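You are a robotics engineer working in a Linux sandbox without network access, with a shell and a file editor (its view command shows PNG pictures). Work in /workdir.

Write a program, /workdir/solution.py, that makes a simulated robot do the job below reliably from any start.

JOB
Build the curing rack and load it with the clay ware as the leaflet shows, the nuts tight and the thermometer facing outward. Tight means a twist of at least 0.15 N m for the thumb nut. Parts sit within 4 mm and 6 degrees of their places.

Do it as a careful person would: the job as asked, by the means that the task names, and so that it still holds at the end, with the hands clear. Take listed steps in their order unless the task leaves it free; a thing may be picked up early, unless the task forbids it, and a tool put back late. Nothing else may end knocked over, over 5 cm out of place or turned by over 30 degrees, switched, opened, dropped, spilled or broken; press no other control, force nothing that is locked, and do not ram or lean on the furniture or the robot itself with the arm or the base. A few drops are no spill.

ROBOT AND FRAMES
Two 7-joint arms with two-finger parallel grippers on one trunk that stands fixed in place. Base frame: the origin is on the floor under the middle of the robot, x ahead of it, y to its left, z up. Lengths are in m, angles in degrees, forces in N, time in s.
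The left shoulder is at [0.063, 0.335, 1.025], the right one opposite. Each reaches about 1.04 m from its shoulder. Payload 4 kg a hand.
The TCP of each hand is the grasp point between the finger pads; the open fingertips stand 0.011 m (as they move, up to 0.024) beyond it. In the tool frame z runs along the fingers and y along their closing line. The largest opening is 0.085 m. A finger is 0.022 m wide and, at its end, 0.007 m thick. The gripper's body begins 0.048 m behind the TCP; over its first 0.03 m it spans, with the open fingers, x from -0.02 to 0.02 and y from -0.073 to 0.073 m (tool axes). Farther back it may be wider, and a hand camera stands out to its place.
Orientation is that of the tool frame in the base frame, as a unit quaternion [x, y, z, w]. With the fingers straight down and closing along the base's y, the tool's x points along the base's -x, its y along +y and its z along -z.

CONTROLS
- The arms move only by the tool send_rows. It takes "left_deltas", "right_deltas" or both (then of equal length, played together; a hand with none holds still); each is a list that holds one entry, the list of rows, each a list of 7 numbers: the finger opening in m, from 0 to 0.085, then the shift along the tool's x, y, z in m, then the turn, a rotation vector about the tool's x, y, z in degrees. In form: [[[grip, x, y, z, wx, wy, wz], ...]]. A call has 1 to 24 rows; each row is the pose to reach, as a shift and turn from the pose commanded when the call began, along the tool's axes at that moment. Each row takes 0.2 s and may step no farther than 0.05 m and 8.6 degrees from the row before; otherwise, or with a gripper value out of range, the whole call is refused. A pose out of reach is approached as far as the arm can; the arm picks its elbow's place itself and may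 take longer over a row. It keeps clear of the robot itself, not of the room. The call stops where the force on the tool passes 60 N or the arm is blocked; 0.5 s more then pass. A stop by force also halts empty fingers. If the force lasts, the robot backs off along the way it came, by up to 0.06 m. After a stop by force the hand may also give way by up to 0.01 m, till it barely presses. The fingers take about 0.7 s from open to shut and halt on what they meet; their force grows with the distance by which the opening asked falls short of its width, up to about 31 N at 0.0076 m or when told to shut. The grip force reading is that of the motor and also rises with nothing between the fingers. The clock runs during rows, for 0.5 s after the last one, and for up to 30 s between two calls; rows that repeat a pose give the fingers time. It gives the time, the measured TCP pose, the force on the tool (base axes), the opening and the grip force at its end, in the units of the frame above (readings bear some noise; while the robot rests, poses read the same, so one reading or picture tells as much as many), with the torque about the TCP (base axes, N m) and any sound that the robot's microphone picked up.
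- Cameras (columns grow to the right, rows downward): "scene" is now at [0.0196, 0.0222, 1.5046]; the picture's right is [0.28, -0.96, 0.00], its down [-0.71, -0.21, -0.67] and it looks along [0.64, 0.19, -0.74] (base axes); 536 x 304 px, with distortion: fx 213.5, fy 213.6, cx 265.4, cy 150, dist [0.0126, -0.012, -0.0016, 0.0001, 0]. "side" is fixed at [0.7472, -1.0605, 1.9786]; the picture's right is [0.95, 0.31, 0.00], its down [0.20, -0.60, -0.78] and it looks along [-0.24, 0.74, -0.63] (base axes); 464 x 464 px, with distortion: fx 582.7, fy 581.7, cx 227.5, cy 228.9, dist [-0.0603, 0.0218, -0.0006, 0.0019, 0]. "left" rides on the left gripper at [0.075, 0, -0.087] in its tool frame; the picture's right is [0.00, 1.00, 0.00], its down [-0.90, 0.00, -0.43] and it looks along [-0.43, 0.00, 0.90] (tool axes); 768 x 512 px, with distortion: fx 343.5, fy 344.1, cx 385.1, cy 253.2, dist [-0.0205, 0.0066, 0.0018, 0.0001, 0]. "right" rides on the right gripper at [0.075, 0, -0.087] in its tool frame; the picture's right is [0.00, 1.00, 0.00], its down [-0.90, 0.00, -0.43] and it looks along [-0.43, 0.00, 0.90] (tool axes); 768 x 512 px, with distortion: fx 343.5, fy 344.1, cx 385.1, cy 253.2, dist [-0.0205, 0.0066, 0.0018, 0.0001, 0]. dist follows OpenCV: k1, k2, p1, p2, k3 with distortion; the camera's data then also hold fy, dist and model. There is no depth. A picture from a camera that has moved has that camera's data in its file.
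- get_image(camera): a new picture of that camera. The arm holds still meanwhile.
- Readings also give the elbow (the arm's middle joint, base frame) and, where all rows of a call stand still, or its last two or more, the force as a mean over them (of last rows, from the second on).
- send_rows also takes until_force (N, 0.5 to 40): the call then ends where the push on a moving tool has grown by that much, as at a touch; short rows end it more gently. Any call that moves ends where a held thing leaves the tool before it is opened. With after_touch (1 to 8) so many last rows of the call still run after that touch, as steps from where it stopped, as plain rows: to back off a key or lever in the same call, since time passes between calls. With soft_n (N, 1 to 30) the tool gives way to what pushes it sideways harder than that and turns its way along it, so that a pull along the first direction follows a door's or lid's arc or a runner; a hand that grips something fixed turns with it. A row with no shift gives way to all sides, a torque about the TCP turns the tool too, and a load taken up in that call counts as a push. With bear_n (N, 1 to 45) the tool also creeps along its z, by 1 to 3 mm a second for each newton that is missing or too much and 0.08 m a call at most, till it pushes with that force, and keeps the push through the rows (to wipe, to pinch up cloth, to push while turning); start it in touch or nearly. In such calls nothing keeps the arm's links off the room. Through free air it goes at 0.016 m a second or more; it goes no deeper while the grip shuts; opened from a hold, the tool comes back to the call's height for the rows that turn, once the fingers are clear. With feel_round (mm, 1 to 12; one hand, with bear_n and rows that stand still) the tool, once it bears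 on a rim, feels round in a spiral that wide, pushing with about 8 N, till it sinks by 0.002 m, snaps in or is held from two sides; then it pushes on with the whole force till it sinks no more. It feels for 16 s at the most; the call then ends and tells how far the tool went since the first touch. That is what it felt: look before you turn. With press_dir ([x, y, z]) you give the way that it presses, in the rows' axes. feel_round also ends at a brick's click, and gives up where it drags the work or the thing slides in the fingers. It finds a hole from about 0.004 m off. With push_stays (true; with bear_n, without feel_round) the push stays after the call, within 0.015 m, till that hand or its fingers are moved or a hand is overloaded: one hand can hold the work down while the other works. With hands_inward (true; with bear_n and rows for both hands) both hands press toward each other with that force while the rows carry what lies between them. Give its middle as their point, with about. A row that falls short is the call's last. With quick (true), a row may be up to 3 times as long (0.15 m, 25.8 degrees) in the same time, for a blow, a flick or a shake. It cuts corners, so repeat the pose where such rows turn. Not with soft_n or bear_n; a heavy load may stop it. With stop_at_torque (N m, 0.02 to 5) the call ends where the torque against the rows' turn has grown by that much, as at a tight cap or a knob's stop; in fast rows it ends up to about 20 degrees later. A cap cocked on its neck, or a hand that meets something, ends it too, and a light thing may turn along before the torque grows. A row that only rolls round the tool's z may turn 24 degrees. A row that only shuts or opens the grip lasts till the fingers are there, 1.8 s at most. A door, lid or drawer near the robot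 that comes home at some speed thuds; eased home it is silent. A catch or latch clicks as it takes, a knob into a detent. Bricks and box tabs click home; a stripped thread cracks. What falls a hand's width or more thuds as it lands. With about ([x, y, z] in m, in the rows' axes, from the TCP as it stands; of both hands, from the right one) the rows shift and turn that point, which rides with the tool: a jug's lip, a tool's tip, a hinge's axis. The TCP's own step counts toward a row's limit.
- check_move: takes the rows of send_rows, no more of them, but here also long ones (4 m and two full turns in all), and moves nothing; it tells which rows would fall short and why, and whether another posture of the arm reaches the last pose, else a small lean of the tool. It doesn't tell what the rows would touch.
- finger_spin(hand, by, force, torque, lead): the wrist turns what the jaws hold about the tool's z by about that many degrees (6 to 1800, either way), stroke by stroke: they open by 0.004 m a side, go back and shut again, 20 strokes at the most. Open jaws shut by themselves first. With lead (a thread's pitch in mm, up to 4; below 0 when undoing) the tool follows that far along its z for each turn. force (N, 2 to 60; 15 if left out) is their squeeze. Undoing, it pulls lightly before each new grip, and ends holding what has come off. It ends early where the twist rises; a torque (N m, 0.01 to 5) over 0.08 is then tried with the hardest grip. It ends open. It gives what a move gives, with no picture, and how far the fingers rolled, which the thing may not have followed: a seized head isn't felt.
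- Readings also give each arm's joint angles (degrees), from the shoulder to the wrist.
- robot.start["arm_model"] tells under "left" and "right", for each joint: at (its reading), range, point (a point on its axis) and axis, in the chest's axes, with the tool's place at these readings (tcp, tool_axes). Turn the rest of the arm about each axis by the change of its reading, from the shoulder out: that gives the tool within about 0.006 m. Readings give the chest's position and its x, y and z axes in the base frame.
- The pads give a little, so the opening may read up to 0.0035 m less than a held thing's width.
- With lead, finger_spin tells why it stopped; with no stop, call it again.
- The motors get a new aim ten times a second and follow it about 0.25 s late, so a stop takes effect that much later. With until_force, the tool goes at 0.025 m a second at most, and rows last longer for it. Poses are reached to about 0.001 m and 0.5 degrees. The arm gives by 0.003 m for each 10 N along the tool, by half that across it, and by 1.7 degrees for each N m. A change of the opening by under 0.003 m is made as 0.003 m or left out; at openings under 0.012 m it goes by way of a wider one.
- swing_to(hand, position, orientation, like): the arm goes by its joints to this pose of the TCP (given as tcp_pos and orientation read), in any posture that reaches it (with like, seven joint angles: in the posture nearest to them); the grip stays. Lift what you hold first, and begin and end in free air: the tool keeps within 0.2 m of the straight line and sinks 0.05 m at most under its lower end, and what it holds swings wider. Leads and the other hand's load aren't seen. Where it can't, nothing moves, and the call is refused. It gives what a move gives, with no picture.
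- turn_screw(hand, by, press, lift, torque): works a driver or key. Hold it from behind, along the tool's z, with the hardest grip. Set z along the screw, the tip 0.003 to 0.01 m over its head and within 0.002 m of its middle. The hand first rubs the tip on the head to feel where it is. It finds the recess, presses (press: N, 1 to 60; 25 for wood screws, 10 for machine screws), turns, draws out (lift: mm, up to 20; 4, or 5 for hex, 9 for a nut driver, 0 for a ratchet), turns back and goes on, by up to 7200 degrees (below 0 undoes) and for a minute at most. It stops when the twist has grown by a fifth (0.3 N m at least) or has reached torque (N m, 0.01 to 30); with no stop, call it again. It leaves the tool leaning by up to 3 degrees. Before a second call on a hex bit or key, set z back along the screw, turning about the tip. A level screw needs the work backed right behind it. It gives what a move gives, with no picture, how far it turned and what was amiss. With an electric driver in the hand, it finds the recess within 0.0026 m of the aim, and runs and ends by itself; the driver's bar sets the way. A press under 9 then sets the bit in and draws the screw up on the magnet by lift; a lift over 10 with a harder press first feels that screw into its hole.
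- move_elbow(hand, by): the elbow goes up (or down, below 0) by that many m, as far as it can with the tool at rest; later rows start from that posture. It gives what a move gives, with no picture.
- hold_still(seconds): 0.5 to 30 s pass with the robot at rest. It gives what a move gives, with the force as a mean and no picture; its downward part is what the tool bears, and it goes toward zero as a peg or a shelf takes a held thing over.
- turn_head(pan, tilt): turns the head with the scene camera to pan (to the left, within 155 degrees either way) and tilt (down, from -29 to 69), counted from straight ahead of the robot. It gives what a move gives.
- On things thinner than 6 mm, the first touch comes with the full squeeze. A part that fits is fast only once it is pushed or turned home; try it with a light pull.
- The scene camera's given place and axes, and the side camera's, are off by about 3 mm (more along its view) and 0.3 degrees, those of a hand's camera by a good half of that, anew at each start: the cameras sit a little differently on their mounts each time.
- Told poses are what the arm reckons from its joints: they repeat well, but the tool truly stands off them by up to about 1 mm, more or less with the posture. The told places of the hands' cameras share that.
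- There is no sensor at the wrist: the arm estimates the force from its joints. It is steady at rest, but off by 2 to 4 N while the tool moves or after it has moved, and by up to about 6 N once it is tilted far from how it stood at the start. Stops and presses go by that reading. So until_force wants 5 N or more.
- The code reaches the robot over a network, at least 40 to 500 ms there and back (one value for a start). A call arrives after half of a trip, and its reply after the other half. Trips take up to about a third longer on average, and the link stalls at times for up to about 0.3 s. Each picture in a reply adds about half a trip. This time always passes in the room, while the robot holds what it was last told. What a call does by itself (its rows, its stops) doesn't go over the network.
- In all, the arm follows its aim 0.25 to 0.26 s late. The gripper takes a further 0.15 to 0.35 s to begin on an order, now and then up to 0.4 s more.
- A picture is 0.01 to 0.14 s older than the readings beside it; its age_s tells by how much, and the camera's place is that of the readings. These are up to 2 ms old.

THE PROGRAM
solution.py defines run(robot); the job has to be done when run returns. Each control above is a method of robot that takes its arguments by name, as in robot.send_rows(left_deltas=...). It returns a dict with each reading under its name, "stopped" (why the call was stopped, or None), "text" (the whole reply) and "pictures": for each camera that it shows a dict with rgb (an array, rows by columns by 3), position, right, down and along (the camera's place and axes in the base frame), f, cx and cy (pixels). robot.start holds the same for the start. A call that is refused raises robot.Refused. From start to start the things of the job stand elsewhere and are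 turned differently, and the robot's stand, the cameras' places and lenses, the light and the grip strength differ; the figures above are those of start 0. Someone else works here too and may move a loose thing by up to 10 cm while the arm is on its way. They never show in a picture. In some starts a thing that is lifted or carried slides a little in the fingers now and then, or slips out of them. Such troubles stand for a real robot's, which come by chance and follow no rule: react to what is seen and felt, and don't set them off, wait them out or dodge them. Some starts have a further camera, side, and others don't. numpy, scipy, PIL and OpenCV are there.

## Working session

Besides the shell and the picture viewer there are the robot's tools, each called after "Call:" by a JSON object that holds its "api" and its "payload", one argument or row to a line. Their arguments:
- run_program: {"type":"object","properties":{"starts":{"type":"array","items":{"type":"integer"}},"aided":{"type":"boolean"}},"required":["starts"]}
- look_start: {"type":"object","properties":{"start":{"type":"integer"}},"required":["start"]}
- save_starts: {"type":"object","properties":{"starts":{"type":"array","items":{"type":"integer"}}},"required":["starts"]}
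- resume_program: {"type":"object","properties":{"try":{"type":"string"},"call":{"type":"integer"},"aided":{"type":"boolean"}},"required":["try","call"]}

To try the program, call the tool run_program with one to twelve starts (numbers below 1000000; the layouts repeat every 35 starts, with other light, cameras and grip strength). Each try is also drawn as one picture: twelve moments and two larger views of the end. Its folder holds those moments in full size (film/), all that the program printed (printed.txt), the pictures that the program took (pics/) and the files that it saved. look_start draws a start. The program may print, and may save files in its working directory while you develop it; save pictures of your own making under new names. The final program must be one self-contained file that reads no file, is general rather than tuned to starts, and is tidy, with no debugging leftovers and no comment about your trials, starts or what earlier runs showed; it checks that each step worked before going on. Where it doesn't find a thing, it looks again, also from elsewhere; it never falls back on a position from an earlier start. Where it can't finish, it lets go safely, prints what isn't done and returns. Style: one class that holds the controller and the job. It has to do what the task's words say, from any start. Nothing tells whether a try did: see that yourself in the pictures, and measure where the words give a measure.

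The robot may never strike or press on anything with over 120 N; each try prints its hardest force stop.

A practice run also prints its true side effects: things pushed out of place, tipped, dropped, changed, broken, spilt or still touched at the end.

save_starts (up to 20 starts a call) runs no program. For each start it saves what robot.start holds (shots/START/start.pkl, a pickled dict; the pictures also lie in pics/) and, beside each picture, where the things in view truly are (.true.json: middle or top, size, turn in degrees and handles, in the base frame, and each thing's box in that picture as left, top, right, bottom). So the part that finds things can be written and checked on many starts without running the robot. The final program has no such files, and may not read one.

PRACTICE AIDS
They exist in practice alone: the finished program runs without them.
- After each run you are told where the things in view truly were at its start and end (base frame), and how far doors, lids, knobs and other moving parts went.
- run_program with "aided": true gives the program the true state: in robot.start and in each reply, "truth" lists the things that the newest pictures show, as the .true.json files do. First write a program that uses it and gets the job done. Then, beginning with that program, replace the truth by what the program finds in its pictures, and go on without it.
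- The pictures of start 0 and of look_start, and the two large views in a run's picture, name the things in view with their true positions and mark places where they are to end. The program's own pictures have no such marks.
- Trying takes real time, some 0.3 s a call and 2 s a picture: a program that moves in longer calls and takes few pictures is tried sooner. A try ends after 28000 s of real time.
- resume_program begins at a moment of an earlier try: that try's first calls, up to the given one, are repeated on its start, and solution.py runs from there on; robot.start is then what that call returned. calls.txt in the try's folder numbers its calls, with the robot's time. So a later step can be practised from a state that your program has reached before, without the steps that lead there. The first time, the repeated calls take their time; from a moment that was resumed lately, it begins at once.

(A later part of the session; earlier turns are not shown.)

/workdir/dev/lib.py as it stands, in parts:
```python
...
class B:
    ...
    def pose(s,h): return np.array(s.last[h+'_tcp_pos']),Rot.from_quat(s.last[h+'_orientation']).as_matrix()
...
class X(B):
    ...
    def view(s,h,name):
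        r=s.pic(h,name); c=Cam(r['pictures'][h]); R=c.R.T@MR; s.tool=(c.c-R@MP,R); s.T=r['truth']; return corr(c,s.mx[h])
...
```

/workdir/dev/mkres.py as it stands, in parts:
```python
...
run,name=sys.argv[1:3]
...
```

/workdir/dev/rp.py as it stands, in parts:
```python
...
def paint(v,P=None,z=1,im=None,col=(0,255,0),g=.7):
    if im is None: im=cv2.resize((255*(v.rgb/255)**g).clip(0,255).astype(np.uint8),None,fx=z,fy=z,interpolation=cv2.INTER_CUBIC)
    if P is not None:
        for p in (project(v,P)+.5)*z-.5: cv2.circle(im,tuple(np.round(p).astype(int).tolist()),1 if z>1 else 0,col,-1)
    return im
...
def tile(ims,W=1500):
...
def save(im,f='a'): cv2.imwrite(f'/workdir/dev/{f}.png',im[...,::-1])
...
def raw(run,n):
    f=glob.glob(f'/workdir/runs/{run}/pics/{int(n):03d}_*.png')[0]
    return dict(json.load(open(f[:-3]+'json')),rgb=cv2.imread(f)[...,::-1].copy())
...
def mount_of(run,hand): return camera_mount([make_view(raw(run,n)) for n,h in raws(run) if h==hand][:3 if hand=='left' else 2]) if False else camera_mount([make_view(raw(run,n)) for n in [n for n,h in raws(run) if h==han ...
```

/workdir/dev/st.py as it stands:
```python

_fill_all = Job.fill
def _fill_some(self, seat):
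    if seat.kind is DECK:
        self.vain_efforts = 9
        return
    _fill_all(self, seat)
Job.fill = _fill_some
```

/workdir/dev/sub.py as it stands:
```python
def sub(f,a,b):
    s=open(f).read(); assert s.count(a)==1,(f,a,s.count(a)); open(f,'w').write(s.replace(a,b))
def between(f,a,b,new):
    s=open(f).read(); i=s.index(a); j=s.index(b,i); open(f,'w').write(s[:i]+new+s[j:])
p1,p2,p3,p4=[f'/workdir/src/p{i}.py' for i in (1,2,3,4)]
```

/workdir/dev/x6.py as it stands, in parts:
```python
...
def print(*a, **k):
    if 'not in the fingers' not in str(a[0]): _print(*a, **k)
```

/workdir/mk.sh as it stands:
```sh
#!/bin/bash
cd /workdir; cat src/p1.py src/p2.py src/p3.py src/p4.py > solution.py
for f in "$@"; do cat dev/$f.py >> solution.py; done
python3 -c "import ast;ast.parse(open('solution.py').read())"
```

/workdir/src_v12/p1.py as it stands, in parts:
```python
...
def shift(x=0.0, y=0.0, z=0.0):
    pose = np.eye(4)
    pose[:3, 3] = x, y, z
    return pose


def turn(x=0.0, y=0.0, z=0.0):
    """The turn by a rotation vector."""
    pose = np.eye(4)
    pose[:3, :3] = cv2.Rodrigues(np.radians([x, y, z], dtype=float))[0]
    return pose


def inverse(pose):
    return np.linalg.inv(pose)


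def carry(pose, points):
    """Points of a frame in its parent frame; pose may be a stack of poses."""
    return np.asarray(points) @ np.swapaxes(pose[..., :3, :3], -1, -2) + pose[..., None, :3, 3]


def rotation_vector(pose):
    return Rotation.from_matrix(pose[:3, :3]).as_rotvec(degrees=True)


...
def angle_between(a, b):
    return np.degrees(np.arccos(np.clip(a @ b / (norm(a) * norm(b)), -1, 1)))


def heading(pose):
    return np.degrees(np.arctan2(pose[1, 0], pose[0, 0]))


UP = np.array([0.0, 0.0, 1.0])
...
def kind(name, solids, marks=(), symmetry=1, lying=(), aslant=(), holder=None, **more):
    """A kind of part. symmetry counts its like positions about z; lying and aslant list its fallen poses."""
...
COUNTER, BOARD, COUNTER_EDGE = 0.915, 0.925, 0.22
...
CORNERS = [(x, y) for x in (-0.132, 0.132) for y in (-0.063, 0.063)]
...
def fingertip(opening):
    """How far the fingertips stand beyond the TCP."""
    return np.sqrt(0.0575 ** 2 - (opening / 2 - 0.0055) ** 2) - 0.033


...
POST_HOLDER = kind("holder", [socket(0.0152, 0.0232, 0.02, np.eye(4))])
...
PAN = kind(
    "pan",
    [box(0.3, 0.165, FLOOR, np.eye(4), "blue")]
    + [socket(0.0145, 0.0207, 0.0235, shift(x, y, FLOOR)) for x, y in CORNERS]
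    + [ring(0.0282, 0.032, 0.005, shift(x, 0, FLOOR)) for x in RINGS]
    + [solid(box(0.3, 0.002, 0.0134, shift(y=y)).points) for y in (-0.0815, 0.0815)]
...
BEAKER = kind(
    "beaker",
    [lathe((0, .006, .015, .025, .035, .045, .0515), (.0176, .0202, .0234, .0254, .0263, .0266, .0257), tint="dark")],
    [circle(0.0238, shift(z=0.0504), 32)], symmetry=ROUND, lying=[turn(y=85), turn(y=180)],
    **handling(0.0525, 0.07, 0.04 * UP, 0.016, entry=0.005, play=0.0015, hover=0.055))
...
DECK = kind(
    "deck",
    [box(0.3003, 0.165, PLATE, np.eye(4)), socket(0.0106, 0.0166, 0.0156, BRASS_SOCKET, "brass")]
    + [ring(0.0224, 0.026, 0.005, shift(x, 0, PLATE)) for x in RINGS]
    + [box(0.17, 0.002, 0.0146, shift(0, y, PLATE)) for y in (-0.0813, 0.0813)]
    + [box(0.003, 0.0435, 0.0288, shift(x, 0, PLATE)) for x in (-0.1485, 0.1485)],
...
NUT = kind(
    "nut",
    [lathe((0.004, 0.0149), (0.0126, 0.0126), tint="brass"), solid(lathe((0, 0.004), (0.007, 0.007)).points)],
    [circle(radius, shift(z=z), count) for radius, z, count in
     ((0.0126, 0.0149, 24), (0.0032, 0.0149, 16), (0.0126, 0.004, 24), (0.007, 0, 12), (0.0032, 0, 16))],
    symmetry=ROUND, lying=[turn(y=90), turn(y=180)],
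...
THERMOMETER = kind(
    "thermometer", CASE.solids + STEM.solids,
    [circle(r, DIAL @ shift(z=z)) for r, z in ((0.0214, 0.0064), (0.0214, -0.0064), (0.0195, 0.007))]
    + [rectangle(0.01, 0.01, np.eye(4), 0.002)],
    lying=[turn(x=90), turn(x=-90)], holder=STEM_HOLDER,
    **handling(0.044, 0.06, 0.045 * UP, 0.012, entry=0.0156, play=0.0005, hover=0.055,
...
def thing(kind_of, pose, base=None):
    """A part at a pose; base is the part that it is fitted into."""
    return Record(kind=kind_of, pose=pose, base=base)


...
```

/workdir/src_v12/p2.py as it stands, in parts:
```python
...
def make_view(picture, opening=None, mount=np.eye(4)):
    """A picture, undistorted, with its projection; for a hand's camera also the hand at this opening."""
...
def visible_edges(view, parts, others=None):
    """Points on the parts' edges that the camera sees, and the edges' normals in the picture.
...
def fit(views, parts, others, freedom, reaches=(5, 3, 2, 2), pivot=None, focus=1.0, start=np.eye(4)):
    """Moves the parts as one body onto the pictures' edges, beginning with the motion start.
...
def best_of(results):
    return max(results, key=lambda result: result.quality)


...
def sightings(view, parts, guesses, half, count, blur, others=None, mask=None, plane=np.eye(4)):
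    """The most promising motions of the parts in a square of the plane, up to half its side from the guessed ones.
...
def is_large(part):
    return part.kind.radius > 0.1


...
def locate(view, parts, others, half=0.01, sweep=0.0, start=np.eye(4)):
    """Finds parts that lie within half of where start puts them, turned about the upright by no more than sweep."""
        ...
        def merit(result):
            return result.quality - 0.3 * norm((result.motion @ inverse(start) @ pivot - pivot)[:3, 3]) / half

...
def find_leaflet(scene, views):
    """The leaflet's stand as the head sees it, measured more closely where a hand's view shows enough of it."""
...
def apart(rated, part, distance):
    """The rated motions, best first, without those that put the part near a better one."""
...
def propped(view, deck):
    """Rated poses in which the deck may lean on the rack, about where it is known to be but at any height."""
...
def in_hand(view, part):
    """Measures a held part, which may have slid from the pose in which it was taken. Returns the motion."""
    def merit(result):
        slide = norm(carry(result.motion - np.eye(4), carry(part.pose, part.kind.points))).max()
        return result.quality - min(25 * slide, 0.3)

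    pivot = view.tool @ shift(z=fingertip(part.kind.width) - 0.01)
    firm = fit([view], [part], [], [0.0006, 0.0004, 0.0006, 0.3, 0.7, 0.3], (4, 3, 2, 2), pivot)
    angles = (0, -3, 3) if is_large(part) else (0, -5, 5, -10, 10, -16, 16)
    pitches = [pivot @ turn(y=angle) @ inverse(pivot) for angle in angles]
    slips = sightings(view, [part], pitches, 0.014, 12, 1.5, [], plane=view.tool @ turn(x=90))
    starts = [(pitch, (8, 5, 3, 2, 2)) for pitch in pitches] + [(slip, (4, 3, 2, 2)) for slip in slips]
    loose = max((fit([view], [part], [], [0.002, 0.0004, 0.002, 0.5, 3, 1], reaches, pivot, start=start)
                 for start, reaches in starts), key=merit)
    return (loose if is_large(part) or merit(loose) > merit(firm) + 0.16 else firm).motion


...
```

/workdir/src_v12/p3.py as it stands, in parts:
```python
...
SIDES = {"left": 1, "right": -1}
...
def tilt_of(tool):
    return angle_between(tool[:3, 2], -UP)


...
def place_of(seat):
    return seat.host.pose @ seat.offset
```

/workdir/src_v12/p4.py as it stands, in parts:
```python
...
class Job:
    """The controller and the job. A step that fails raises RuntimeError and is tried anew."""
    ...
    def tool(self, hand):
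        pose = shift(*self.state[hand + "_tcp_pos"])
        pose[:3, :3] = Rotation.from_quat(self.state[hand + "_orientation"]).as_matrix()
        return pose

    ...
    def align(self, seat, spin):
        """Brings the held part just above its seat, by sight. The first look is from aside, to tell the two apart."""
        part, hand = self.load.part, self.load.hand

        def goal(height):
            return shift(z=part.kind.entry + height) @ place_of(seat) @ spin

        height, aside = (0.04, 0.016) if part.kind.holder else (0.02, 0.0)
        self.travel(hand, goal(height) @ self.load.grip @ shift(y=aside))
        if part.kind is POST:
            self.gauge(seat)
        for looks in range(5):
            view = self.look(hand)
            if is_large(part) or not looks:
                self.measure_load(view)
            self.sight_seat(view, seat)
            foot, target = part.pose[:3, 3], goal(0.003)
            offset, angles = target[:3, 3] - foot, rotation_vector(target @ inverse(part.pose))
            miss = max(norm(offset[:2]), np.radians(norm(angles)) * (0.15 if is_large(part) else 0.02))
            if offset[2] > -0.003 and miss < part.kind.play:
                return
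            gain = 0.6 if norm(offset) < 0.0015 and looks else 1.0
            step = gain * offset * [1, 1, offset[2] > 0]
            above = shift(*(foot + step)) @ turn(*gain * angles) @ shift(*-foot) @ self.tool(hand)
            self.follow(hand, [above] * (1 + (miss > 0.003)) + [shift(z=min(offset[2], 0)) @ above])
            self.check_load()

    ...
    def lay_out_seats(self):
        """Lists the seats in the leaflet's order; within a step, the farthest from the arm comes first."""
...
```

View /workdir/dev/a.png

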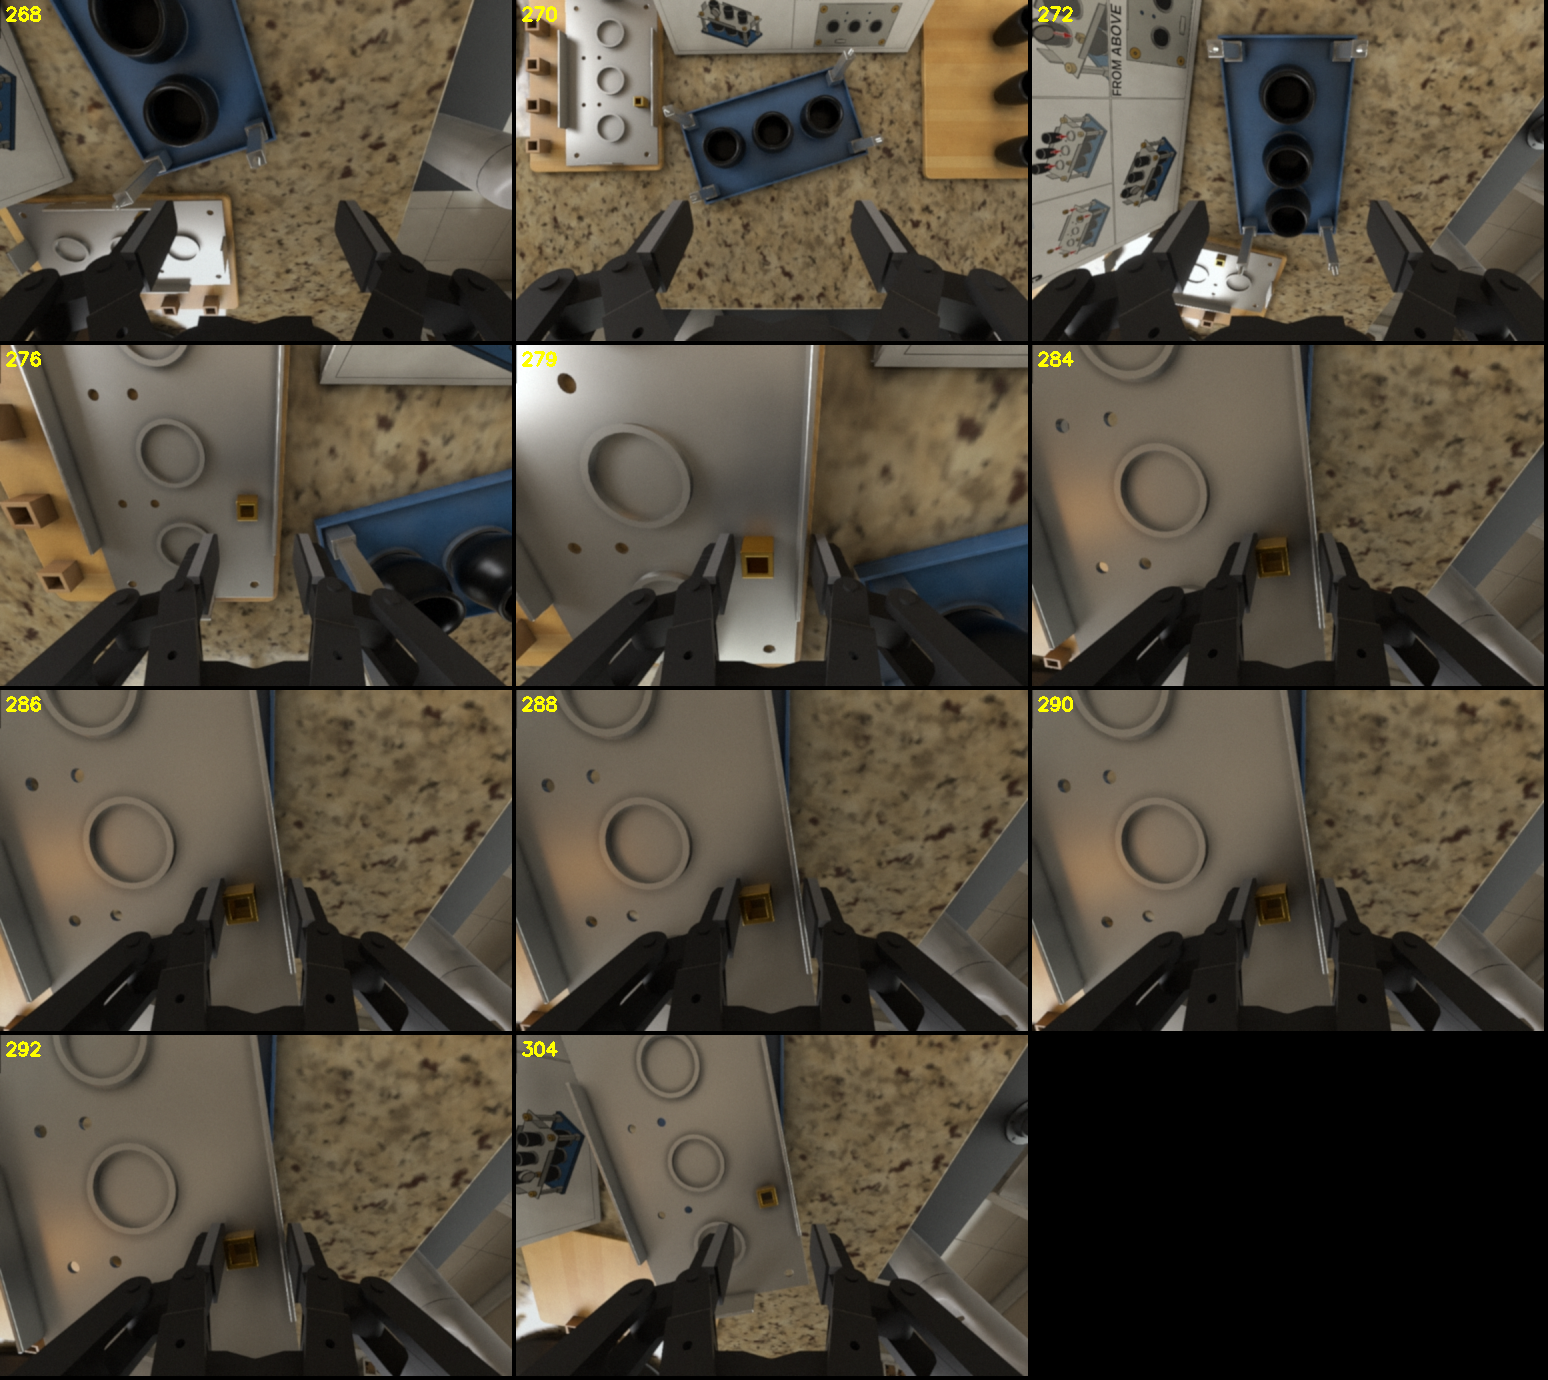

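```bash
cd /workdir/dev && export OMP_NUM_THREADS=1 OPENBLAS_NUM_THREADS=1 && cat > a3.py <<'EOF'
from rp import *
run='047_start156'; M=mount_of(run,'left')
def V(n,w): return make_view(raw(run,n),w,M)
v0=V(279,.043)
d=thing(DECK,shift(0.605,0.444,BOARD)@turn(z=1))
r=locate(v0,[d],[],0.02,4); d.pose=r.motion@d.pose; print('pre',r.quality,d.pose[:3,3],heading(d.pose))
grip=inverse(d.pose)@v0.tool; print(grip.round(4), tilt_of(v0.tool))
ims=[]
for n in (284,286,292,315,317,323):
    v=V(n,.0327); p=thing(DECK,v.tool@inverse(grip)); pivot=v.tool@shift(z=fingertip(.0327)-.01)
    pivot=shift(*pivot[:3,3])@turn(*rotation_vector(p.pose))
    t=time.time(); m=in_hand(v,p); t=time.time()-t
    q=fit([v],[thing(DECK,m@p.pose)],[],[0]*6,(2,)).quality
    R=[fit([v],[p],[],[.003,.003,.003,4,4,4],(8,5,3,2,2),pivot,start=pivot@turn(x=a,y=b,z=c)@inverse(pivot)) for a in (0,-8,8,-16,16) for b in (0,-6,6) for c in (0,-5,5)]
    b=best_of(R)
    def show(m): e=inverse(pivot)@m@pivot; return (e[:3,3]*1000).round(1),rotation_vector(e).round(1)
    print(n,f'in_hand q{q:.2f}',*show(m),f'{t:.1f}s | free q{b.quality:.2f}',*show(b.motion),'tool tilt',tilt_of(v.tool).round(1),v.tool[:3,3], 'deck tilt',angle_between((b.motion@p.pose)[:3,2],UP).round(1),heading(b.motion@p.pose).round(1))
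    ims.append(paint(v,visible_edges(v,[thing(DECK,b.motion@p.pose)],[])[0],1))
save(tile(ims[:4],1560))
EOF
python3 a3.py; grep -h "measure_load.*deck" ../runs/045_*/log.txt | cut -c1-170 | head -12
```

```text
pre 2.053228671139232 [0.6043 0.4436 0.9241] 0.4806183559038586
[[ 1.     -0.0019  0.0038 -0.0405]
 [-0.0019 -1.      0.0002 -0.0655]
 [ 0.0038 -0.0002 -1.      0.0271]
 [ 0.      0.      0.      1.    ]] 0.21578915179830463
284 in_hand q0.97 [ 0.7  0.3 -1. ] [0.1 0.6 0.3] 0.1s | free q1.35 [-1.5  0.3 -4.6] [1.5 8.1 5.1] tool tilt 0.7 [0.4331 0.177  1.0747] deck tilt 8.3 -66.5
286 in_hand q1.10 [-9.5  0.4 -7.6] [-0.1  1.1  0.5] 0.1s | free q1.11 [ 0.3  0.5 -0.8] [-0.3  7.1  5.4] tool tilt 1.4 [0.4333 0.1762 1.0579] deck tilt 6.0 -68.5
292 in_hand q1.12 [-14.7   0.1 -13.6] [ 0.1 -3.2 -0.1] 0.1s | free q1.01 [2.1 0.6 0.4] [7.7 8.6 5.9] tool tilt 3.6 [0.4355 0.1617 1.0706] deck tilt 14.8 -65.9
315 in_hand q1.04 [ -8.9   0.  -13.5] [-0.1  2.9  0.5] 0.1s | free q1.03 [-0.3  0.1 -2.5] [-7.   7.4  5.7] tool tilt 0.4 [0.4332 0.1767 1.076 ] deck tilt 10.2 -67.3
317 in_hand q0.89 [-0.3  0.1 -1.8] [0.1 0.7 0.4] 0.1s | free q1.06 [ 0.   0.5 -2.4] [0.6 4.8 5.5] tool tilt 0.9 [0.4327 0.1757 1.059 ] deck tilt 5.8 -68.0
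323 in_hand q0.89 [-0.2  0.2 -1.1] [0.2 0.8 0.2] 0.1s | free q1.02 [-0.1 -0.1 -1.7] [-7.9  6.2  5.9] tool tilt 0.1 [0.4324 0.1757 1.058 ] deck tilt 10.3 -68.1
  534.8 c255   measure_load v74 SLID deck(0.4775,0.0860,1.0615 y-132.7 t0.8) err[0.5,-0.0,-1.5 y0.3 T1] q2.03/2.03 in[ 39.2 -66.2  12.2]
  536.9 c257   measure_load v75 SLID deck(0.4782,0.0878,1.0465 y-132.2 t0.3) err[0.2,-0.2,-0.5 y-0.2 T0] q2.04/2.04 in[ 39.2 -66.2  12.2]
  539.0 c259   measure_load v76 SLID deck(0.4784,0.0872,1.0457 y-132.2 t0.3) err[0.4,0.2,-1.3 y-0.2 T0] q2.05/2.06 in[ 39.2 -66.2  12.2]
  541.1 c261   measure_load v77 SLID deck(0.4778,0.0872,1.0450 y-132.7 t0.2) err[-0.2,0.2,-1.0 y0.3 T0] q2.03/2.03 in[ 39.1 -66.2  12.2]
  543.1 c263   measure_load v78 SLID deck(0.4784,0.0872,1.0450 y-132.1 t0.3) err[-0.6,0.2,-1.0 y-0.1 T0] q2.07/2.07 in[ 39.1 -66.2  12.2]
  420.5 c228   measure_load v67 SLID deck(0.4852,0.0465,1.0615 y-66.9 t1.3) err[0.2,-0.5,-0.5 y0.1 T1] q1.96/2.03 in[ 39.6 -66.1  12.9]
  422.2 c230   measure_load v68 SLID deck(0.4863,0.0466,1.0466 y-67.4 t0.1) err[0.3,-0.4,-0.4 y-0.4 T0] q1.97/2.01 in[ 39.6 -66.1  12.9]
  543.5 c297   measure_load v72 SLID deck(0.4620,0.1017,1.0604 y-6.3 t1.2) err[-0.0,-0.3,-0.6 y-0.3 T1] q1.88/1.90 in[ 40.  -66.2  13.3]
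  545.3 c299   measure_load v73 SLID deck(0.4612,0.1027,1.0460 y-6.3 t0.2) err[0.2,-0.3,-1.0 y-0.3 T0] q1.90/1.92 in[ 40.  -66.2  13.3]
  546.9 c301   measure_load v74 SLID deck(0.4611,0.1017,1.0465 y-6.3 t0.3) err[0.1,-0.3,-0.5 y-0.3 T0] q1.86/1.87 in[ 40.  -66.2  13.4]
  548.7 c303   measure_load v75 SLID deck(0.4611,0.1025,1.0461 y-6.3 t0.3) err[0.1,-0.5,-0.9 y-0.3 T0] q1.89/1.91 in[ 40.  -66.2  13.3]
  550.3 c305   measure_load v76 SLID deck(0.4612,0.1019,1.0463 y-6.3 t0.4) err[0.2,-0.1,-0.7 y-0.3 T0] q1.85/1.86 in[ 40.  -66.3  13.5]
```

View /workdir/dev/a.png

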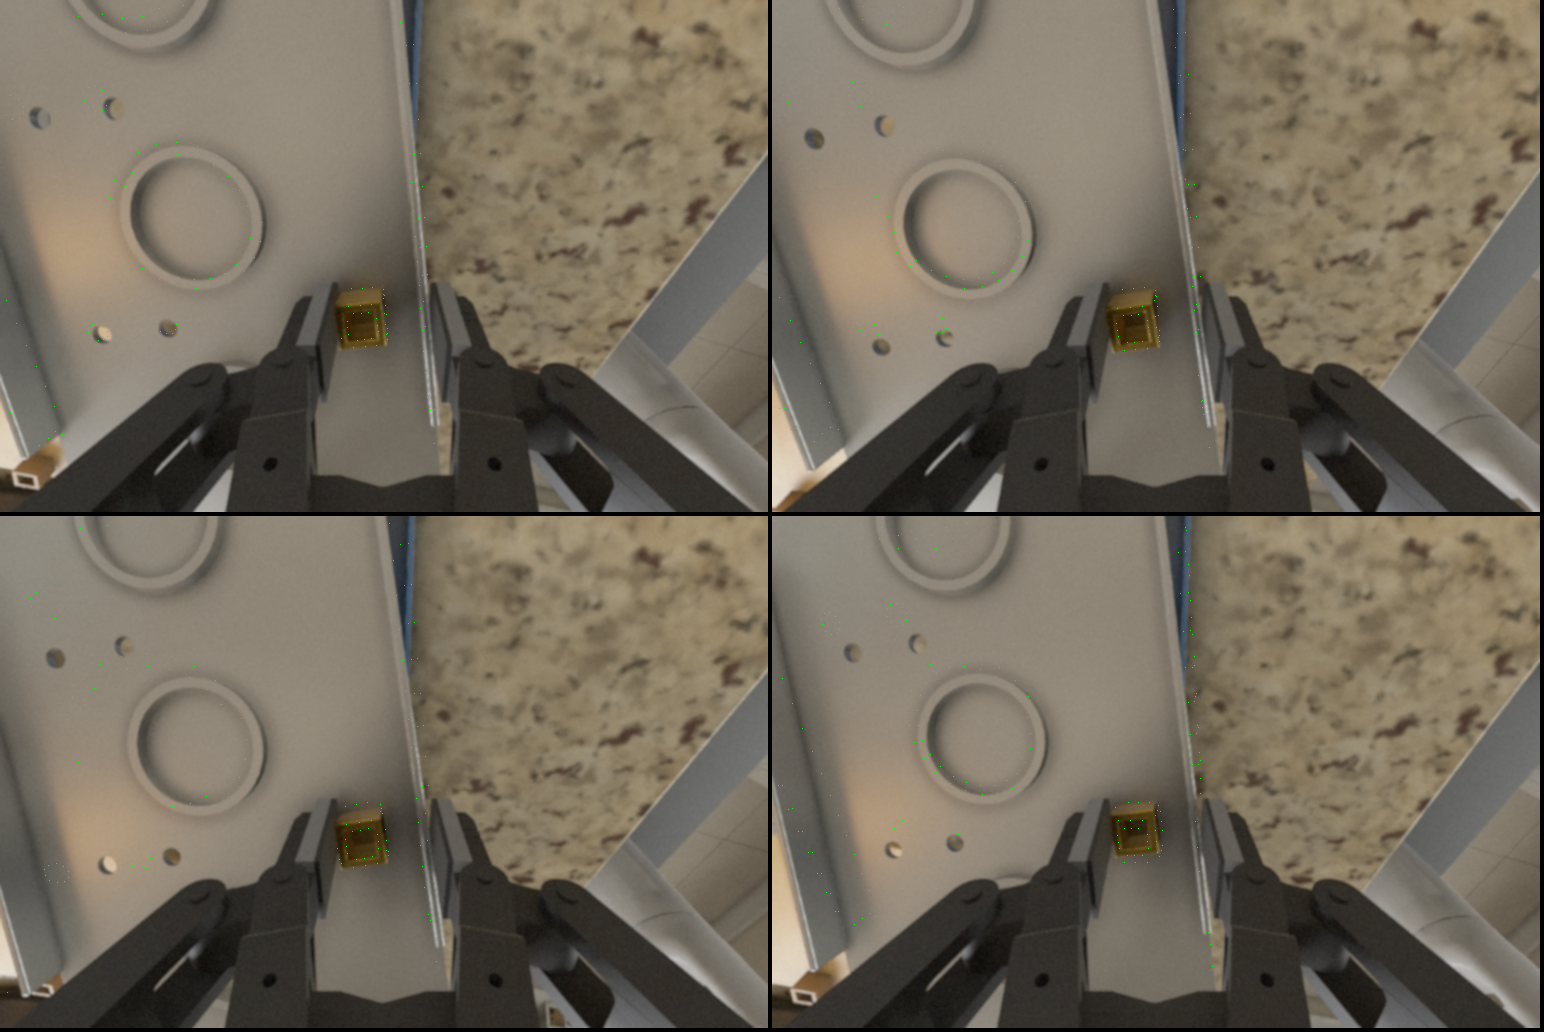

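```bash
cd /workdir/dev && export OMP_NUM_THREADS=1 OPENBLAS_NUM_THREADS=1 && cat > a4.py <<'EOF'
from rp import *
run='047_start156'; M=mount_of(run,'left')
def V(n,w): return make_view(raw(run,n),w,M)
def wide(v,p):
    pivot=v.tool@shift(z=fingertip(.0327)-.01)
    G=[pivot@turn(x=a,y=b,z=c)@inverse(pivot) for a in (0,-5,5) for b in range(-21,22,3) for c in range(-12,13,2)]
    S=sightings(v,[p],G,0.006,8,4.0,[],plane=v.tool@turn(x=90))
    return best_of(fit([v],[p],[],[.003,.002,.003,4,4,4],(12,8,5,3,2,2),pivot,start=s) for s in S)
v0=V(279,.043)
d=thing(DECK,shift(0.605,0.444,BOARD)@turn(z=1))
r=locate(v0,[d],[],0.02,4); d.pose=r.motion@d.pose
grip=inverse(d.pose)@v0.tool
ims=[]
for n in (284,286,288,292,315,317,323,361,367,369):
    if n>350: break
    v=V(n,.0327); p=thing(DECK,v.tool@inverse(grip)); pivot=v.tool@shift(z=fingertip(.0327)-.01)
    pivot=shift(*pivot[:3,3])@turn(*rotation_vector(p.pose))
    t=time.time(); b=wide(v,p); t=time.time()-t
    def show(m): e=inverse(pivot)@m@pivot; return (e[:3,3]*1000).round(1),rotation_vector(e).round(1)
    P=b.motion@p.pose
    print(n,f'{t:.1f}s q{b.quality:.2f}',*show(b.motion),'tool',tilt_of(v.tool).round(1),v.tool[:3,3], 'deck',P[:3,3],angle_between(P[:3,2],UP).round(1),heading(P).round(1),'corners z',carry(P,[(x,y,0) for x,y in CORNERS])[:,2].round(3))
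    ims.append(paint(v,visible_edges(v,[thing(DECK,P)],[])[0],1))
for n in (304,306,329):
    v=V(n,.043); d=thing(DECK,shift(.51,.172,1.0)@turn(z=-65)); q,P=max(propped(v,d),key=lambda r:r[0]); print(n,q,P[:3,3],heading(P),carry(P,[(x,y,0) for x,y in CORNERS])[:,2].round(3))
save(tile(ims[:4],1560))
EOF
python3 a4.py
```

```text
284 0.8s q1.97 [-0.4  0.9 -2.7] [-0.5 13.9  6.1] tool 0.7 [0.4331 0.177  1.0747] deck [0.5088 0.1719 1.0367] 13.8 -65.5 corners z [1.067 1.069 1.004 1.006]
286 0.8s q1.94 [-1.5  1.1 -3. ] [-0.9 14.4  8.8] tool 1.4 [0.4333 0.1762 1.0579] deck [0.5086 0.1721 1.0188] 13.3 -65.2 corners z [1.049 1.049 0.988 0.988]
288 0.8s q1.91 [-1.2  0.9 -2.2] [-1.5 14.2  9.3] tool 0.3 [0.432  0.1763 1.0557] deck [0.5067 0.1735 1.016 ] 14.6 -64.6 corners z [1.05  1.048 0.983 0.982]
292 0.8s q1.93 [-1.7  0.8 -2.3] [-0.9 18.4  8.5] tool 3.6 [0.4355 0.1617 1.0706] deck [0.509  0.1641 1.0284] 22.2 -63.7 corners z [1.077 1.079 0.977 0.98 ]
315 0.8s q1.91 [ -2.9   0.5 -10.5] [-1.1 19.4  7.3] tool 0.4 [0.4332 0.1767 1.076 ] deck [0.5067 0.1767 1.0262] 19.7 -65.1 corners z [1.07  1.071 0.981 0.982]
317 0.8s q1.51 [ -4.5   0.9 -12.2] [ 0.8 17.3  7.9] tool 0.9 [0.4327 0.1757 1.059 ] deck [0.5063 0.1764 1.0096] 18.3 -65.4 corners z [1.049 1.053 0.967 0.97 ]
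323 0.7s q1.68 [-2.7  0.8 -8.9] [-5.5 13.4  9.7] tool 0.1 [0.4324 0.1757 1.058 ] deck [0.5052 0.1751 1.0076] 14.7 -64.4 corners z [1.044 1.035 0.98  0.971]
304 1.8549234092580402 [0.5047 0.1707 1.0033] -62.49370148469698 [1.026 1.03  0.976 0.981]
306 1.9334200550263132 [0.5048 0.1711 1.0028] -62.62995032351452 [1.025 1.029 0.976 0.981]
329 1.8730494705522003 [0.5069 0.1724 1.0037] -64.3226287479675 [1.026 1.03  0.977 0.981]
```

```bash
cd /workdir/dev && export OMP_NUM_THREADS=1 OPENBLAS_NUM_THREADS=1 && cat > e3.py <<'EOF'
from sub import *
sub(p2,'''    return (loose if is_large(part) or merit(loose) > merit(firm) + 0.16 else firm).motion
''','''    if not is_large(part):
        return (loose if merit(loose) > merit(firm) + 0.16 else firm).motion
    return (loose if loose.quality > 1.7 else best_of([loose, far_swung(view, part, pivot)])).motion


def far_swung(view, part, pivot):
    """Measures the held deck where its weight, or a touch, has swung it far about the pivot between the pads."""
    swings = [pivot @ turn(*angles) @ inverse(pivot)
              for angles in itertools.product((0, -5, 5), range(-27, 28, 3), range(-12, 13, 2))]
    starts = sightings(view, [part], swings, 0.009, 8, 4.0, [], plane=view.tool @ turn(x=90))
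    return best_of(fit([view], [part], [], [0.003, 0.002, 0.003, 4, 4, 4], (12, 8, 5, 3, 2, 2), pivot, start=start)
                   for start in starts + [np.eye(4)])
''')
sub(p4,'''        """Brings the held part just above its seat, by sight. The first look is from aside, to tell the two apart."""
''','''        """Brings the held part just above its seat, by sight.

        A stem is first seen aside of its socket, to tell the two apart. The deck comes in high, as it may droop."""
''')
sub(p4,"(0.04, 0.016) if part.kind.holder else (0.02, 0.0)","(0.04, 0.016) if part.kind.holder else (0.08 if is_large(part) else 0.02, 0.0)")
sub(p4,"        for looks in range(5):","        for looks in range(5 + 2 * is_large(part)):")
sub(p4,"[shift(z=min(offset[2], 0)) @ above])","[shift(z=np.clip(offset[2], -0.055, 0)) @ above])")
EOF
python3 e3.py; awk 'length>120{print FILENAME": "FNR}' ../src/*.py; cat > a5.py <<'EOF'
from rp import *
run='047_start156'; M={h:mount_of(run,h) for h in SIDES}
J=Job(Record(start={}))
views=[make_view(raw(run,n),.085,M['left' if n<25 else 'right']) for n in (10,15,20,29,34)]
J.things=find_leaflet(make_view(raw(run,5)),views)
def add(k,c,yaw): J.things.append(thing(k,shift(*c)@turn(z=yaw)@shift(*-k.middle))); return J.things[-1]
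pan=add(PAN,(.508,.156,.929),107); pan.pose[2,3]=COUNTER; deck=add(DECK,(.6043,.4436,.941),.5); deck.pose[2,3]=BOARD
for x in (.474,.578,.682): add(BEAKER,(x,-.257,.951),0)
for x in (.465,.523,.581,.639): add(NUT,(x,-.328,.932),0)
add(THERMOMETER,(.71,-.322,.958),-90)
for x in (.489,.559,.629,.699): add(POST_HOLDER,(x,.568,.935),1)
J.lay_out_seats()
for s in J.seats[:7]:
    s.part=thing(s.kind,place_of(s),pan); s.done=True; J.things.append(s.part)
index={id(t):i for i,t in enumerate(J.things)}
snap=dict(things=[([n for n,k in globals().items() if k is t.kind and n.isupper()][0],t.pose,index.get(id(t.base))) for t in J.things],
 seats=[(s.kind.name.upper(),index[id(s.host)],s.offset,index.get(id(s.part)),dict(done=s.done)) for s in J.seats],mounts=M,opening=dict(left=.085,right=.085),load=None,call=232)
pickle.dump(snap,open(f'/workdir/runs/{run}/s0232.pkl','wb'))
grip=np.array([[1,-.0019,.0038,-.0405],[-.0019,-1,.0002,-.0655],[.0038,-.0002,-1,.0271],[0,0,0,1]])
for n in (284,292,315):
    v=make_view(raw(run,n),.0327,M['left']); p=thing(DECK,v.tool@inverse(grip)); P=in_hand(v,p)@p.pose; print(n,P[:3,3],heading(P),angle_between(P[:3,2],UP))
EOF
python3 a5.py; sed -i 's/seat.kind is DECK/seat.kind is NUT/' st.py; cd ..; python3 dev/mkres.py 047_start156 s0232 st
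```

```text
284 [0.5088 0.1719 1.0367] -65.51181454971479 13.753095049586962
292 [0.5092 0.1643 1.028 ] -63.48731264816819 22.36545612955964
315 [0.5067 0.1767 1.0262] -65.0717920079558 19.659023095216348
resume at call 232
```

Call:
{"api": "resume_program", "payload": {
  "try": "047_start156",
  "call": 232,
  "aided": true
}}

```text
start 156: the program ran to its end; ended at 478 s after 26 calls; force stops 0; side effects: none; picture: runs/048_start156/film.png
truly, at the start (base frame, m): blue oven pan middle [0.508, 0.156, 0.929], turned 107.0 degrees; upper deck middle [0.605, 0.444, 0.941], turned 1.0 degrees; square post middle [0.489, 0.568, 0.979], turned -89.0 degrees; square post middle [0.559, 0.568, 0.979], turned -89.0 degrees; square post middle [0.629, 0.569, 0.979], turned -89.0 degrees; square post middle [0.699, 0.569, 0.979], turned -89.0 degrees; little clay pot middle [0.474, -0.163, 0.955], turned -90.0 degrees; clay beaker middle [0.474, -0.257, 0.951], turned -90.0 degrees; little clay pot middle [0.578, -0.163, 0.955], turned -90.0 degrees; clay beaker middle [0.578, -0.257, 0.951], turned -90.0 degrees; little clay pot middle [0.682, -0.162, 0.955], turned -90.0 degrees; clay beaker middle [0.682, -0.256, 0.951], turned -90.0 degrees; oven thermometer middle [0.71, -0.322, 0.958], turned -90.0 degrees; thumb nut middle [0.465, -0.328, 0.932], turned -90.0 degrees; thumb nut middle [0.523, -0.328, 0.932], turned -90.0 degrees; thumb nut middle [0.581, -0.328, 0.932], turned -90.0 degrees
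truly, at the end (base frame, m): blue oven pan middle [0.508, 0.156, 0.929], turned 107.0 degrees; upper deck middle [0.509, 0.156, 1.03], turned -73.0 degrees; square post middle [0.607, 0.049, 0.973], turned -73.0 degrees; square post middle [0.487, 0.011, 0.973], turned -163.0 degrees; square post middle [0.529, 0.301, 0.973], turned -73.0 degrees; square post middle [0.408, 0.264, 0.973], turned -73.0 degrees; little clay pot middle [0.483, 0.236, 0.949], turned -73.0 degrees; clay beaker middle [0.474, -0.257, 0.951], turned -90.0 degrees; little clay pot middle [0.507, 0.157, 0.949], turned -73.0 degrees; clay beaker middle [0.578, -0.257, 0.951], turned -90.0 degrees; little clay pot middle [0.532, 0.076, 0.949], turned -103.0 degrees; clay beaker middle [0.682, -0.256, 0.951], turned -90.0 degrees; oven thermometer middle [0.71, -0.322, 0.958], turned -90.0 degrees; thumb nut middle [0.465, -0.328, 0.932], turned -90.0 degrees; thumb nut middle [0.523, -0.328, 0.932], turned -90.0 degrees; thumb nut middle [0.581, -0.328, 0.932], turned -90.0 degrees
not done: a nut can't be fitted; still to be fitted: nut, nut, nut, nut, beaker, beaker, beaker, thermometer
end 477.6 pics 7 cpu 4
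```

```bash
cd /workdir && ./mk.sh && cut -c1-200 runs/048_start156/log.txt | sed 's/the force on the tool changed by as much as was a/HIT/'
```

```text
  432.2 c233  order seconds=0.5 ->None  z1.2 F[-0.2, 0.5, 0.1] w0.0852
  432.2 c233   next_move left cost0.0 pitch-0 direct
  436.1 c235   measure_seat v1 pan(0.5074,0.1567,0.9277 y107.2 t0.0) err[-0.6,0.7,-1.3 y0.2 T0] q1.73
  436.1 c235   pick deck(0.6043,0.4436,0.9409 y0.5 t0.0) left
  443.5 c239    examine v2x1 deck(0.6046,0.4437,0.9398 y0.5 t0.0) err[-0.4,-0.3,-1.2 y-0.5 T0] q2.17 s0.59
  448.1 c241    order until_fo=8.0 ->None  z0.951 F[-1.3, -1.5, 0.8] w0.0429
  451.7 c244     order until_fo=14.0 ->None  z0.9771 F[-0.8, -0.4, -4.9] w0.0327
  451.7 c244    lift v3 e[0.1 0.5 0.4] w0.0327 F26.2 tilt0 left
  456.0 c246   measure_load v4 SLID deck(0.5065,0.1587,1.1140 y-72.8 t7.2) err[-1.5,0.7,0.0 y0.2 T10] q1.35/1.80 in[ 39.5 -65.9  20.3]
  457.8 c248   measure_load v5 SLID deck(0.5079,0.1564,1.0585 y-72.7 t2.9) err[-1.1,0.4,-0.5 y0.3 T3] q1.33/2.11 in[ 40.  -66.   20.8]
  460.5 c250   measure_load v6 SLID deck(0.5073,0.1566,1.0460 y-72.8 t0.1) err[-0.7,0.6,-0.0 y0.2 T0] q1.32/2.12 in[ 40.  -66.   20.8]
  465.4 c251   order until_fo=6.0 -> HIT  z1.0414 F[-1.4, -0.2, -2.3] w0.0327
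  468.9 c254   examine v7x1 deck(0.5082,0.1563,1.0292 y-72.7 t0.0) err[-0.8,0.3,-0.8 y0.3 T0] q1.94 s0.61
  468.9 c254  fill SEATED deck cpu 4
```

```bash
cd /workdir && cp -r src src_v13 && ./mk.sh && cp solution.py /tmp/clean_v13.py && grep -c "DEV\|truth\|pickle" solution.py; awk 'length>120' solution.py | wc -l
```

```text
0
0
```

Call:
{"api": "run_program", "payload": {
  "starts": [165,166,168,169]
}}

```text
start 165: the program ran to its end; ended at 2235 s after 1052 calls; force stops 0; side effects: cure pot1 is still touched; picture: runs/049_start165/film.png
truly, at the start (base frame, m): blue oven pan middle [0.465, -0.049, 0.929], turned 44.0 degrees; upper deck middle [0.59, 0.298, 0.941], turned -2.0 degrees; square post middle [0.48, 0.427, 0.979], turned -92.0 degrees; square post middle [0.55, 0.425, 0.979], turned -92.0 degrees; square post middle [0.62, 0.422, 0.979], turned -92.0 degrees; square post middle [0.69, 0.42, 0.979], turned -92.0 degrees; little clay pot middle [0.464, -0.302, 0.955], turned -83.0 degrees; clay beaker middle [0.498, -0.402, 0.951], turned -90.0 degrees; little clay pot middle [0.602, -0.309, 0.955], turned -90.0 degrees; clay beaker middle [0.587, -0.393, 0.951], turned 105.0 degrees; little clay pot middle [0.702, -0.302, 0.955], turned 8.0 degrees; clay beaker middle [0.706, -0.404, 0.951], turned -90.0 degrees; oven thermometer middle [0.732, -0.47, 0.958], turned -90.0 degrees; thumb nut middle [0.487, -0.473, 0.932], turned -90.0 degrees; thumb nut middle [0.545, -0.474, 0.932], turned -90.0 degrees; thumb nut middle [0.603, -0.474, 0.932], turned -90.0 degrees
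truly, at the end (base frame, m): blue oven pan middle [0.399, 0.011, 0.929], turned 22.0 degrees; upper deck middle [0.4, 0.01, 1.03], turned -158.0 degrees; square post middle [0.545, 0.003, 0.973], turned -160.0 degrees; square post middle [0.301, -0.097, 0.973], turned -70.0 degrees; square post middle [0.497, 0.119, 0.973], turned -160.0 degrees; square post middle [0.252, 0.02, 0.973], turned -160.0 degrees; little clay pot middle [0.478, 0.043, 0.949], turned -72.0 degrees; clay beaker middle [0.478, 0.044, 1.043], turned -38.0 degrees; little clay pot middle [-0.023, -0.258, 0.775], turned -99.0 degrees; clay beaker middle [0.399, 0.011, 1.043], turned 157.0 degrees; little clay pot middle [0.273, -0.019, 0.956], turned 132.0 degrees; clay beaker middle [0.322, -0.02, 1.043], turned -23.0 degrees; oven thermometer middle [0.417, 0.08, 1.05], turned -157.0 degrees; thumb nut middle [0.545, 0.003, 1.024], turned 62.0 degrees; thumb nut middle [0.497, 0.119, 1.024], turned 33.0 degrees; thumb nut middle [0.301, -0.097, 1.024], turned 43.0 degrees
trying again: the pot is not in the fingers as it should be
trying again: the left arm doesn't reach its goal
trying again: the rack was not where it was expected
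trying again: the post is not in the fingers as it should be
trying again: the nut is not in the fingers as it should be

start 166: the program ran to its end; ended at 1646 s after 801 calls; force stops 0; side effects: none; picture: runs/049_start166/film.png
truly, at the start (base frame, m): blue oven pan middle [0.502, 0.068, 0.929], turned -84.0 degrees; upper deck middle [0.61, 0.388, 0.941], turned 0.0 degrees; square post middle [0.495, 0.513, 0.979], turned -90.0 degrees; square post middle [0.565, 0.513, 0.979], turned -90.0 degrees; square post middle [0.635, 0.513, 0.979], turned -90.0 degrees; square post middle [0.705, 0.513, 0.979], turned -90.0 degrees; little clay pot middle [0.475, -0.201, 0.955], turned -9.0 degrees; clay beaker middle [0.473, -0.294, 0.951], turned 36.0 degrees; little clay pot middle [0.595, -0.221, 0.955], turned -91.0 degrees; clay beaker middle [0.613, -0.308, 0.951], turned 161.0 degrees; little clay pot middle [0.698, -0.224, 0.955], turned -91.0 degrees; clay beaker middle [0.696, -0.318, 0.951], turned -91.0 degrees; oven thermometer middle [0.721, -0.384, 0.958], turned -91.0 degrees; thumb nut middle [0.476, -0.383, 0.932], turned -91.0 degrees; thumb nut middle [0.534, -0.385, 0.932], turned -91.0 degrees; thumb nut middle [0.592, -0.386, 0.932], turned -91.0 degrees
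truly, at the end (base frame, m): blue oven pan middle [0.499, 0.068, 0.929], turned -83.0 degrees; upper deck middle [0.499, 0.066, 1.03], turned -84.0 degrees; square post middle [0.578, -0.056, 0.973], turned -85.0 degrees; square post middle [0.452, -0.07, 0.973], turned -175.0 degrees; square post middle [0.547, 0.206, 0.973], turned -85.0 degrees; square post middle [0.421, 0.192, 0.973], turned -84.0 degrees; little clay pot middle [0.489, 0.153, 0.949], turned -2.0 degrees; clay beaker middle [0.49, 0.15, 1.043], turned 88.0 degrees; little clay pot middle [0.499, 0.07, 0.949], turned -11.0 degrees; clay beaker middle [0.497, 0.066, 1.043], turned -162.0 degrees; little clay pot middle [0.507, -0.014, 0.949], turned 19.0 degrees; clay beaker middle [0.507, -0.018, 1.043], turned -40.0 degrees; oven thermometer middle [0.436, 0.102, 1.05], turned -84.0 degrees; thumb nut middle [0.547, 0.206, 1.024], turned 90.0 degrees; thumb nut middle [0.421, 0.192, 1.024], turned 24.0 degrees; thumb nut middle [0.578, -0.056, 1.024], turned -84.0 degrees

start 168: the program ran to its end; ended at 1546 s after 851 calls; force stops 0; side effects: none; picture: runs/049_start168/film.png
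truly, at the start (base frame, m): blue oven pan middle [0.509, 0.007, 0.929], turned -93.0 degrees; upper deck middle [0.611, 0.302, 0.941], turned 3.0 degrees; square post middle [0.491, 0.421, 0.979], turned -87.0 degrees; square post middle [0.561, 0.425, 0.979], turned -87.0 degrees; square post middle [0.631, 0.428, 0.979], turned -87.0 degrees; square post middle [0.7, 0.431, 0.979], turned -87.0 degrees; little clay pot middle [0.472, -0.289, 0.955], turned 30.0 degrees; clay beaker middle [0.479, -0.4, 0.951], turned -94.0 degrees; little clay pot middle [0.589, -0.312, 0.955], turned -94.0 degrees; clay beaker middle [0.606, -0.407, 0.951], turned -91.0 degrees; little clay pot middle [0.692, -0.319, 0.955], turned -94.0 degrees; clay beaker middle [0.721, -0.411, 0.951], turned -2.0 degrees; oven thermometer middle [0.709, -0.48, 0.958], turned -94.0 degrees; thumb nut middle [0.464, -0.47, 0.932], turned -94.0 degrees; thumb nut middle [0.522, -0.474, 0.932], turned -94.0 degrees; thumb nut middle [0.58, -0.477, 0.932], turned -94.0 degrees
truly, at the end (base frame, m): blue oven pan middle [0.509, 0.008, 0.929], turned -93.0 degrees; upper deck middle [0.51, 0.006, 1.03], turned -92.0 degrees; square post middle [0.566, -0.127, 0.973], turned -5.0 degrees; square post middle [0.44, -0.121, 0.973], turned 175.0 degrees; square post middle [0.578, 0.137, 0.973], turned -95.0 degrees; square post middle [0.452, 0.142, 0.973], turned -94.0 degrees; little clay pot middle [0.512, 0.092, 0.949], turned 73.0 degrees; clay beaker middle [0.515, 0.09, 1.043], turned -35.0 degrees; little clay pot middle [0.509, 0.008, 0.949], turned -21.0 degrees; clay beaker middle [0.509, 0.006, 1.043], turned -32.0 degrees; little clay pot middle [0.504, -0.076, 0.949], turned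 -82.0 degrees; clay beaker middle [0.507, -0.078, 1.043], turned 71.0 degrees; oven thermometer middle [0.454, 0.05, 1.05], turned -93.0 degrees; thumb nut middle [0.578, 0.137, 1.024], turned 155.0 degrees; thumb nut middle [0.452, 0.142, 1.024], turned 46.0 degrees; thumb nut middle [0.566, -0.127, 1.024], turned -35.0 degrees

start 169: the program ran to its end; ended at 1811 s after 954 calls; force stops 0; side effects: none; picture: runs/049_start169/film.png
truly, at the start (base frame, m): blue oven pan middle [0.473, 0.11, 0.929], turned -178.0 degrees; upper deck middle [0.603, 0.453, 0.941], turned 2.0 degrees; square post middle [0.485, 0.574, 0.979], turned -88.0 degrees; square post middle [0.555, 0.576, 0.979], turned -88.0 degrees; square post middle [0.625, 0.578, 0.979], turned -88.0 degrees; square post middle [0.695, 0.58, 0.979], turned -88.0 degrees; little clay pot middle [0.468, -0.103, 0.955], turned -73.0 degrees; clay beaker middle [0.509, -0.25, 0.951], turned -119.0 degrees; little clay pot middle [0.61, -0.143, 0.955], turned -78.0 degrees; clay beaker middle [0.599, -0.242, 0.951], turned -90.0 degrees; little clay pot middle [0.703, -0.148, 0.955], turned -90.0 degrees; clay beaker middle [0.703, -0.242, 0.951], turned -90.0 degrees; oven thermometer middle [0.73, -0.308, 0.958], turned -90.0 degrees; thumb nut middle [0.485, -0.313, 0.932], turned -90.0 degrees; thumb nut middle [0.543, -0.313, 0.932], turned -90.0 degrees; thumb nut middle [0.601, -0.313, 0.932], turned -90.0 degrees
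truly, at the end (base frame, m): blue oven pan middle [0.464, 0.134, 0.929], turned 177.0 degrees; upper deck middle [0.466, 0.133, 1.03], turned -3.0 degrees; square post middle [0.593, 0.064, 0.973], turned -94.0 degrees; square post middle [0.6, 0.189, 0.973], turned -95.0 degrees; square post middle [0.329, 0.079, 0.973], turned -96.0 degrees; square post middle [0.336, 0.205, 0.973], turned 85.0 degrees; little clay pot middle [0.548, 0.129, 0.949], turned -61.0 degrees; clay beaker middle [0.549, 0.129, 1.043], turned -92.0 degrees; little clay pot middle [0.465, 0.135, 0.949], turned -63.0 degrees; clay beaker middle [0.466, 0.133, 1.043], turned -62.0 degrees; little clay pot middle [0.38, 0.138, 0.949], turned -139.0 degrees; clay beaker middle [0.382, 0.137, 1.043], turned -18.0 degrees; oven thermometer middle [0.421, 0.078, 1.05], turned -3.0 degrees; thumb nut middle [0.6, 0.189, 1.024], turned 20.0 degrees; thumb nut middle [0.593, 0.064, 1.024], turned 39.0 degrees; thumb nut middle [0.336, 0.205, 1.024], turned -20.0 degrees
trying again: the pot is not in the fingers as it should be
trying again: the rack was not where it was expected
trying again: the pot is not in the fingers as it should be
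trying again: the nut is not in the fingers as it should be
```

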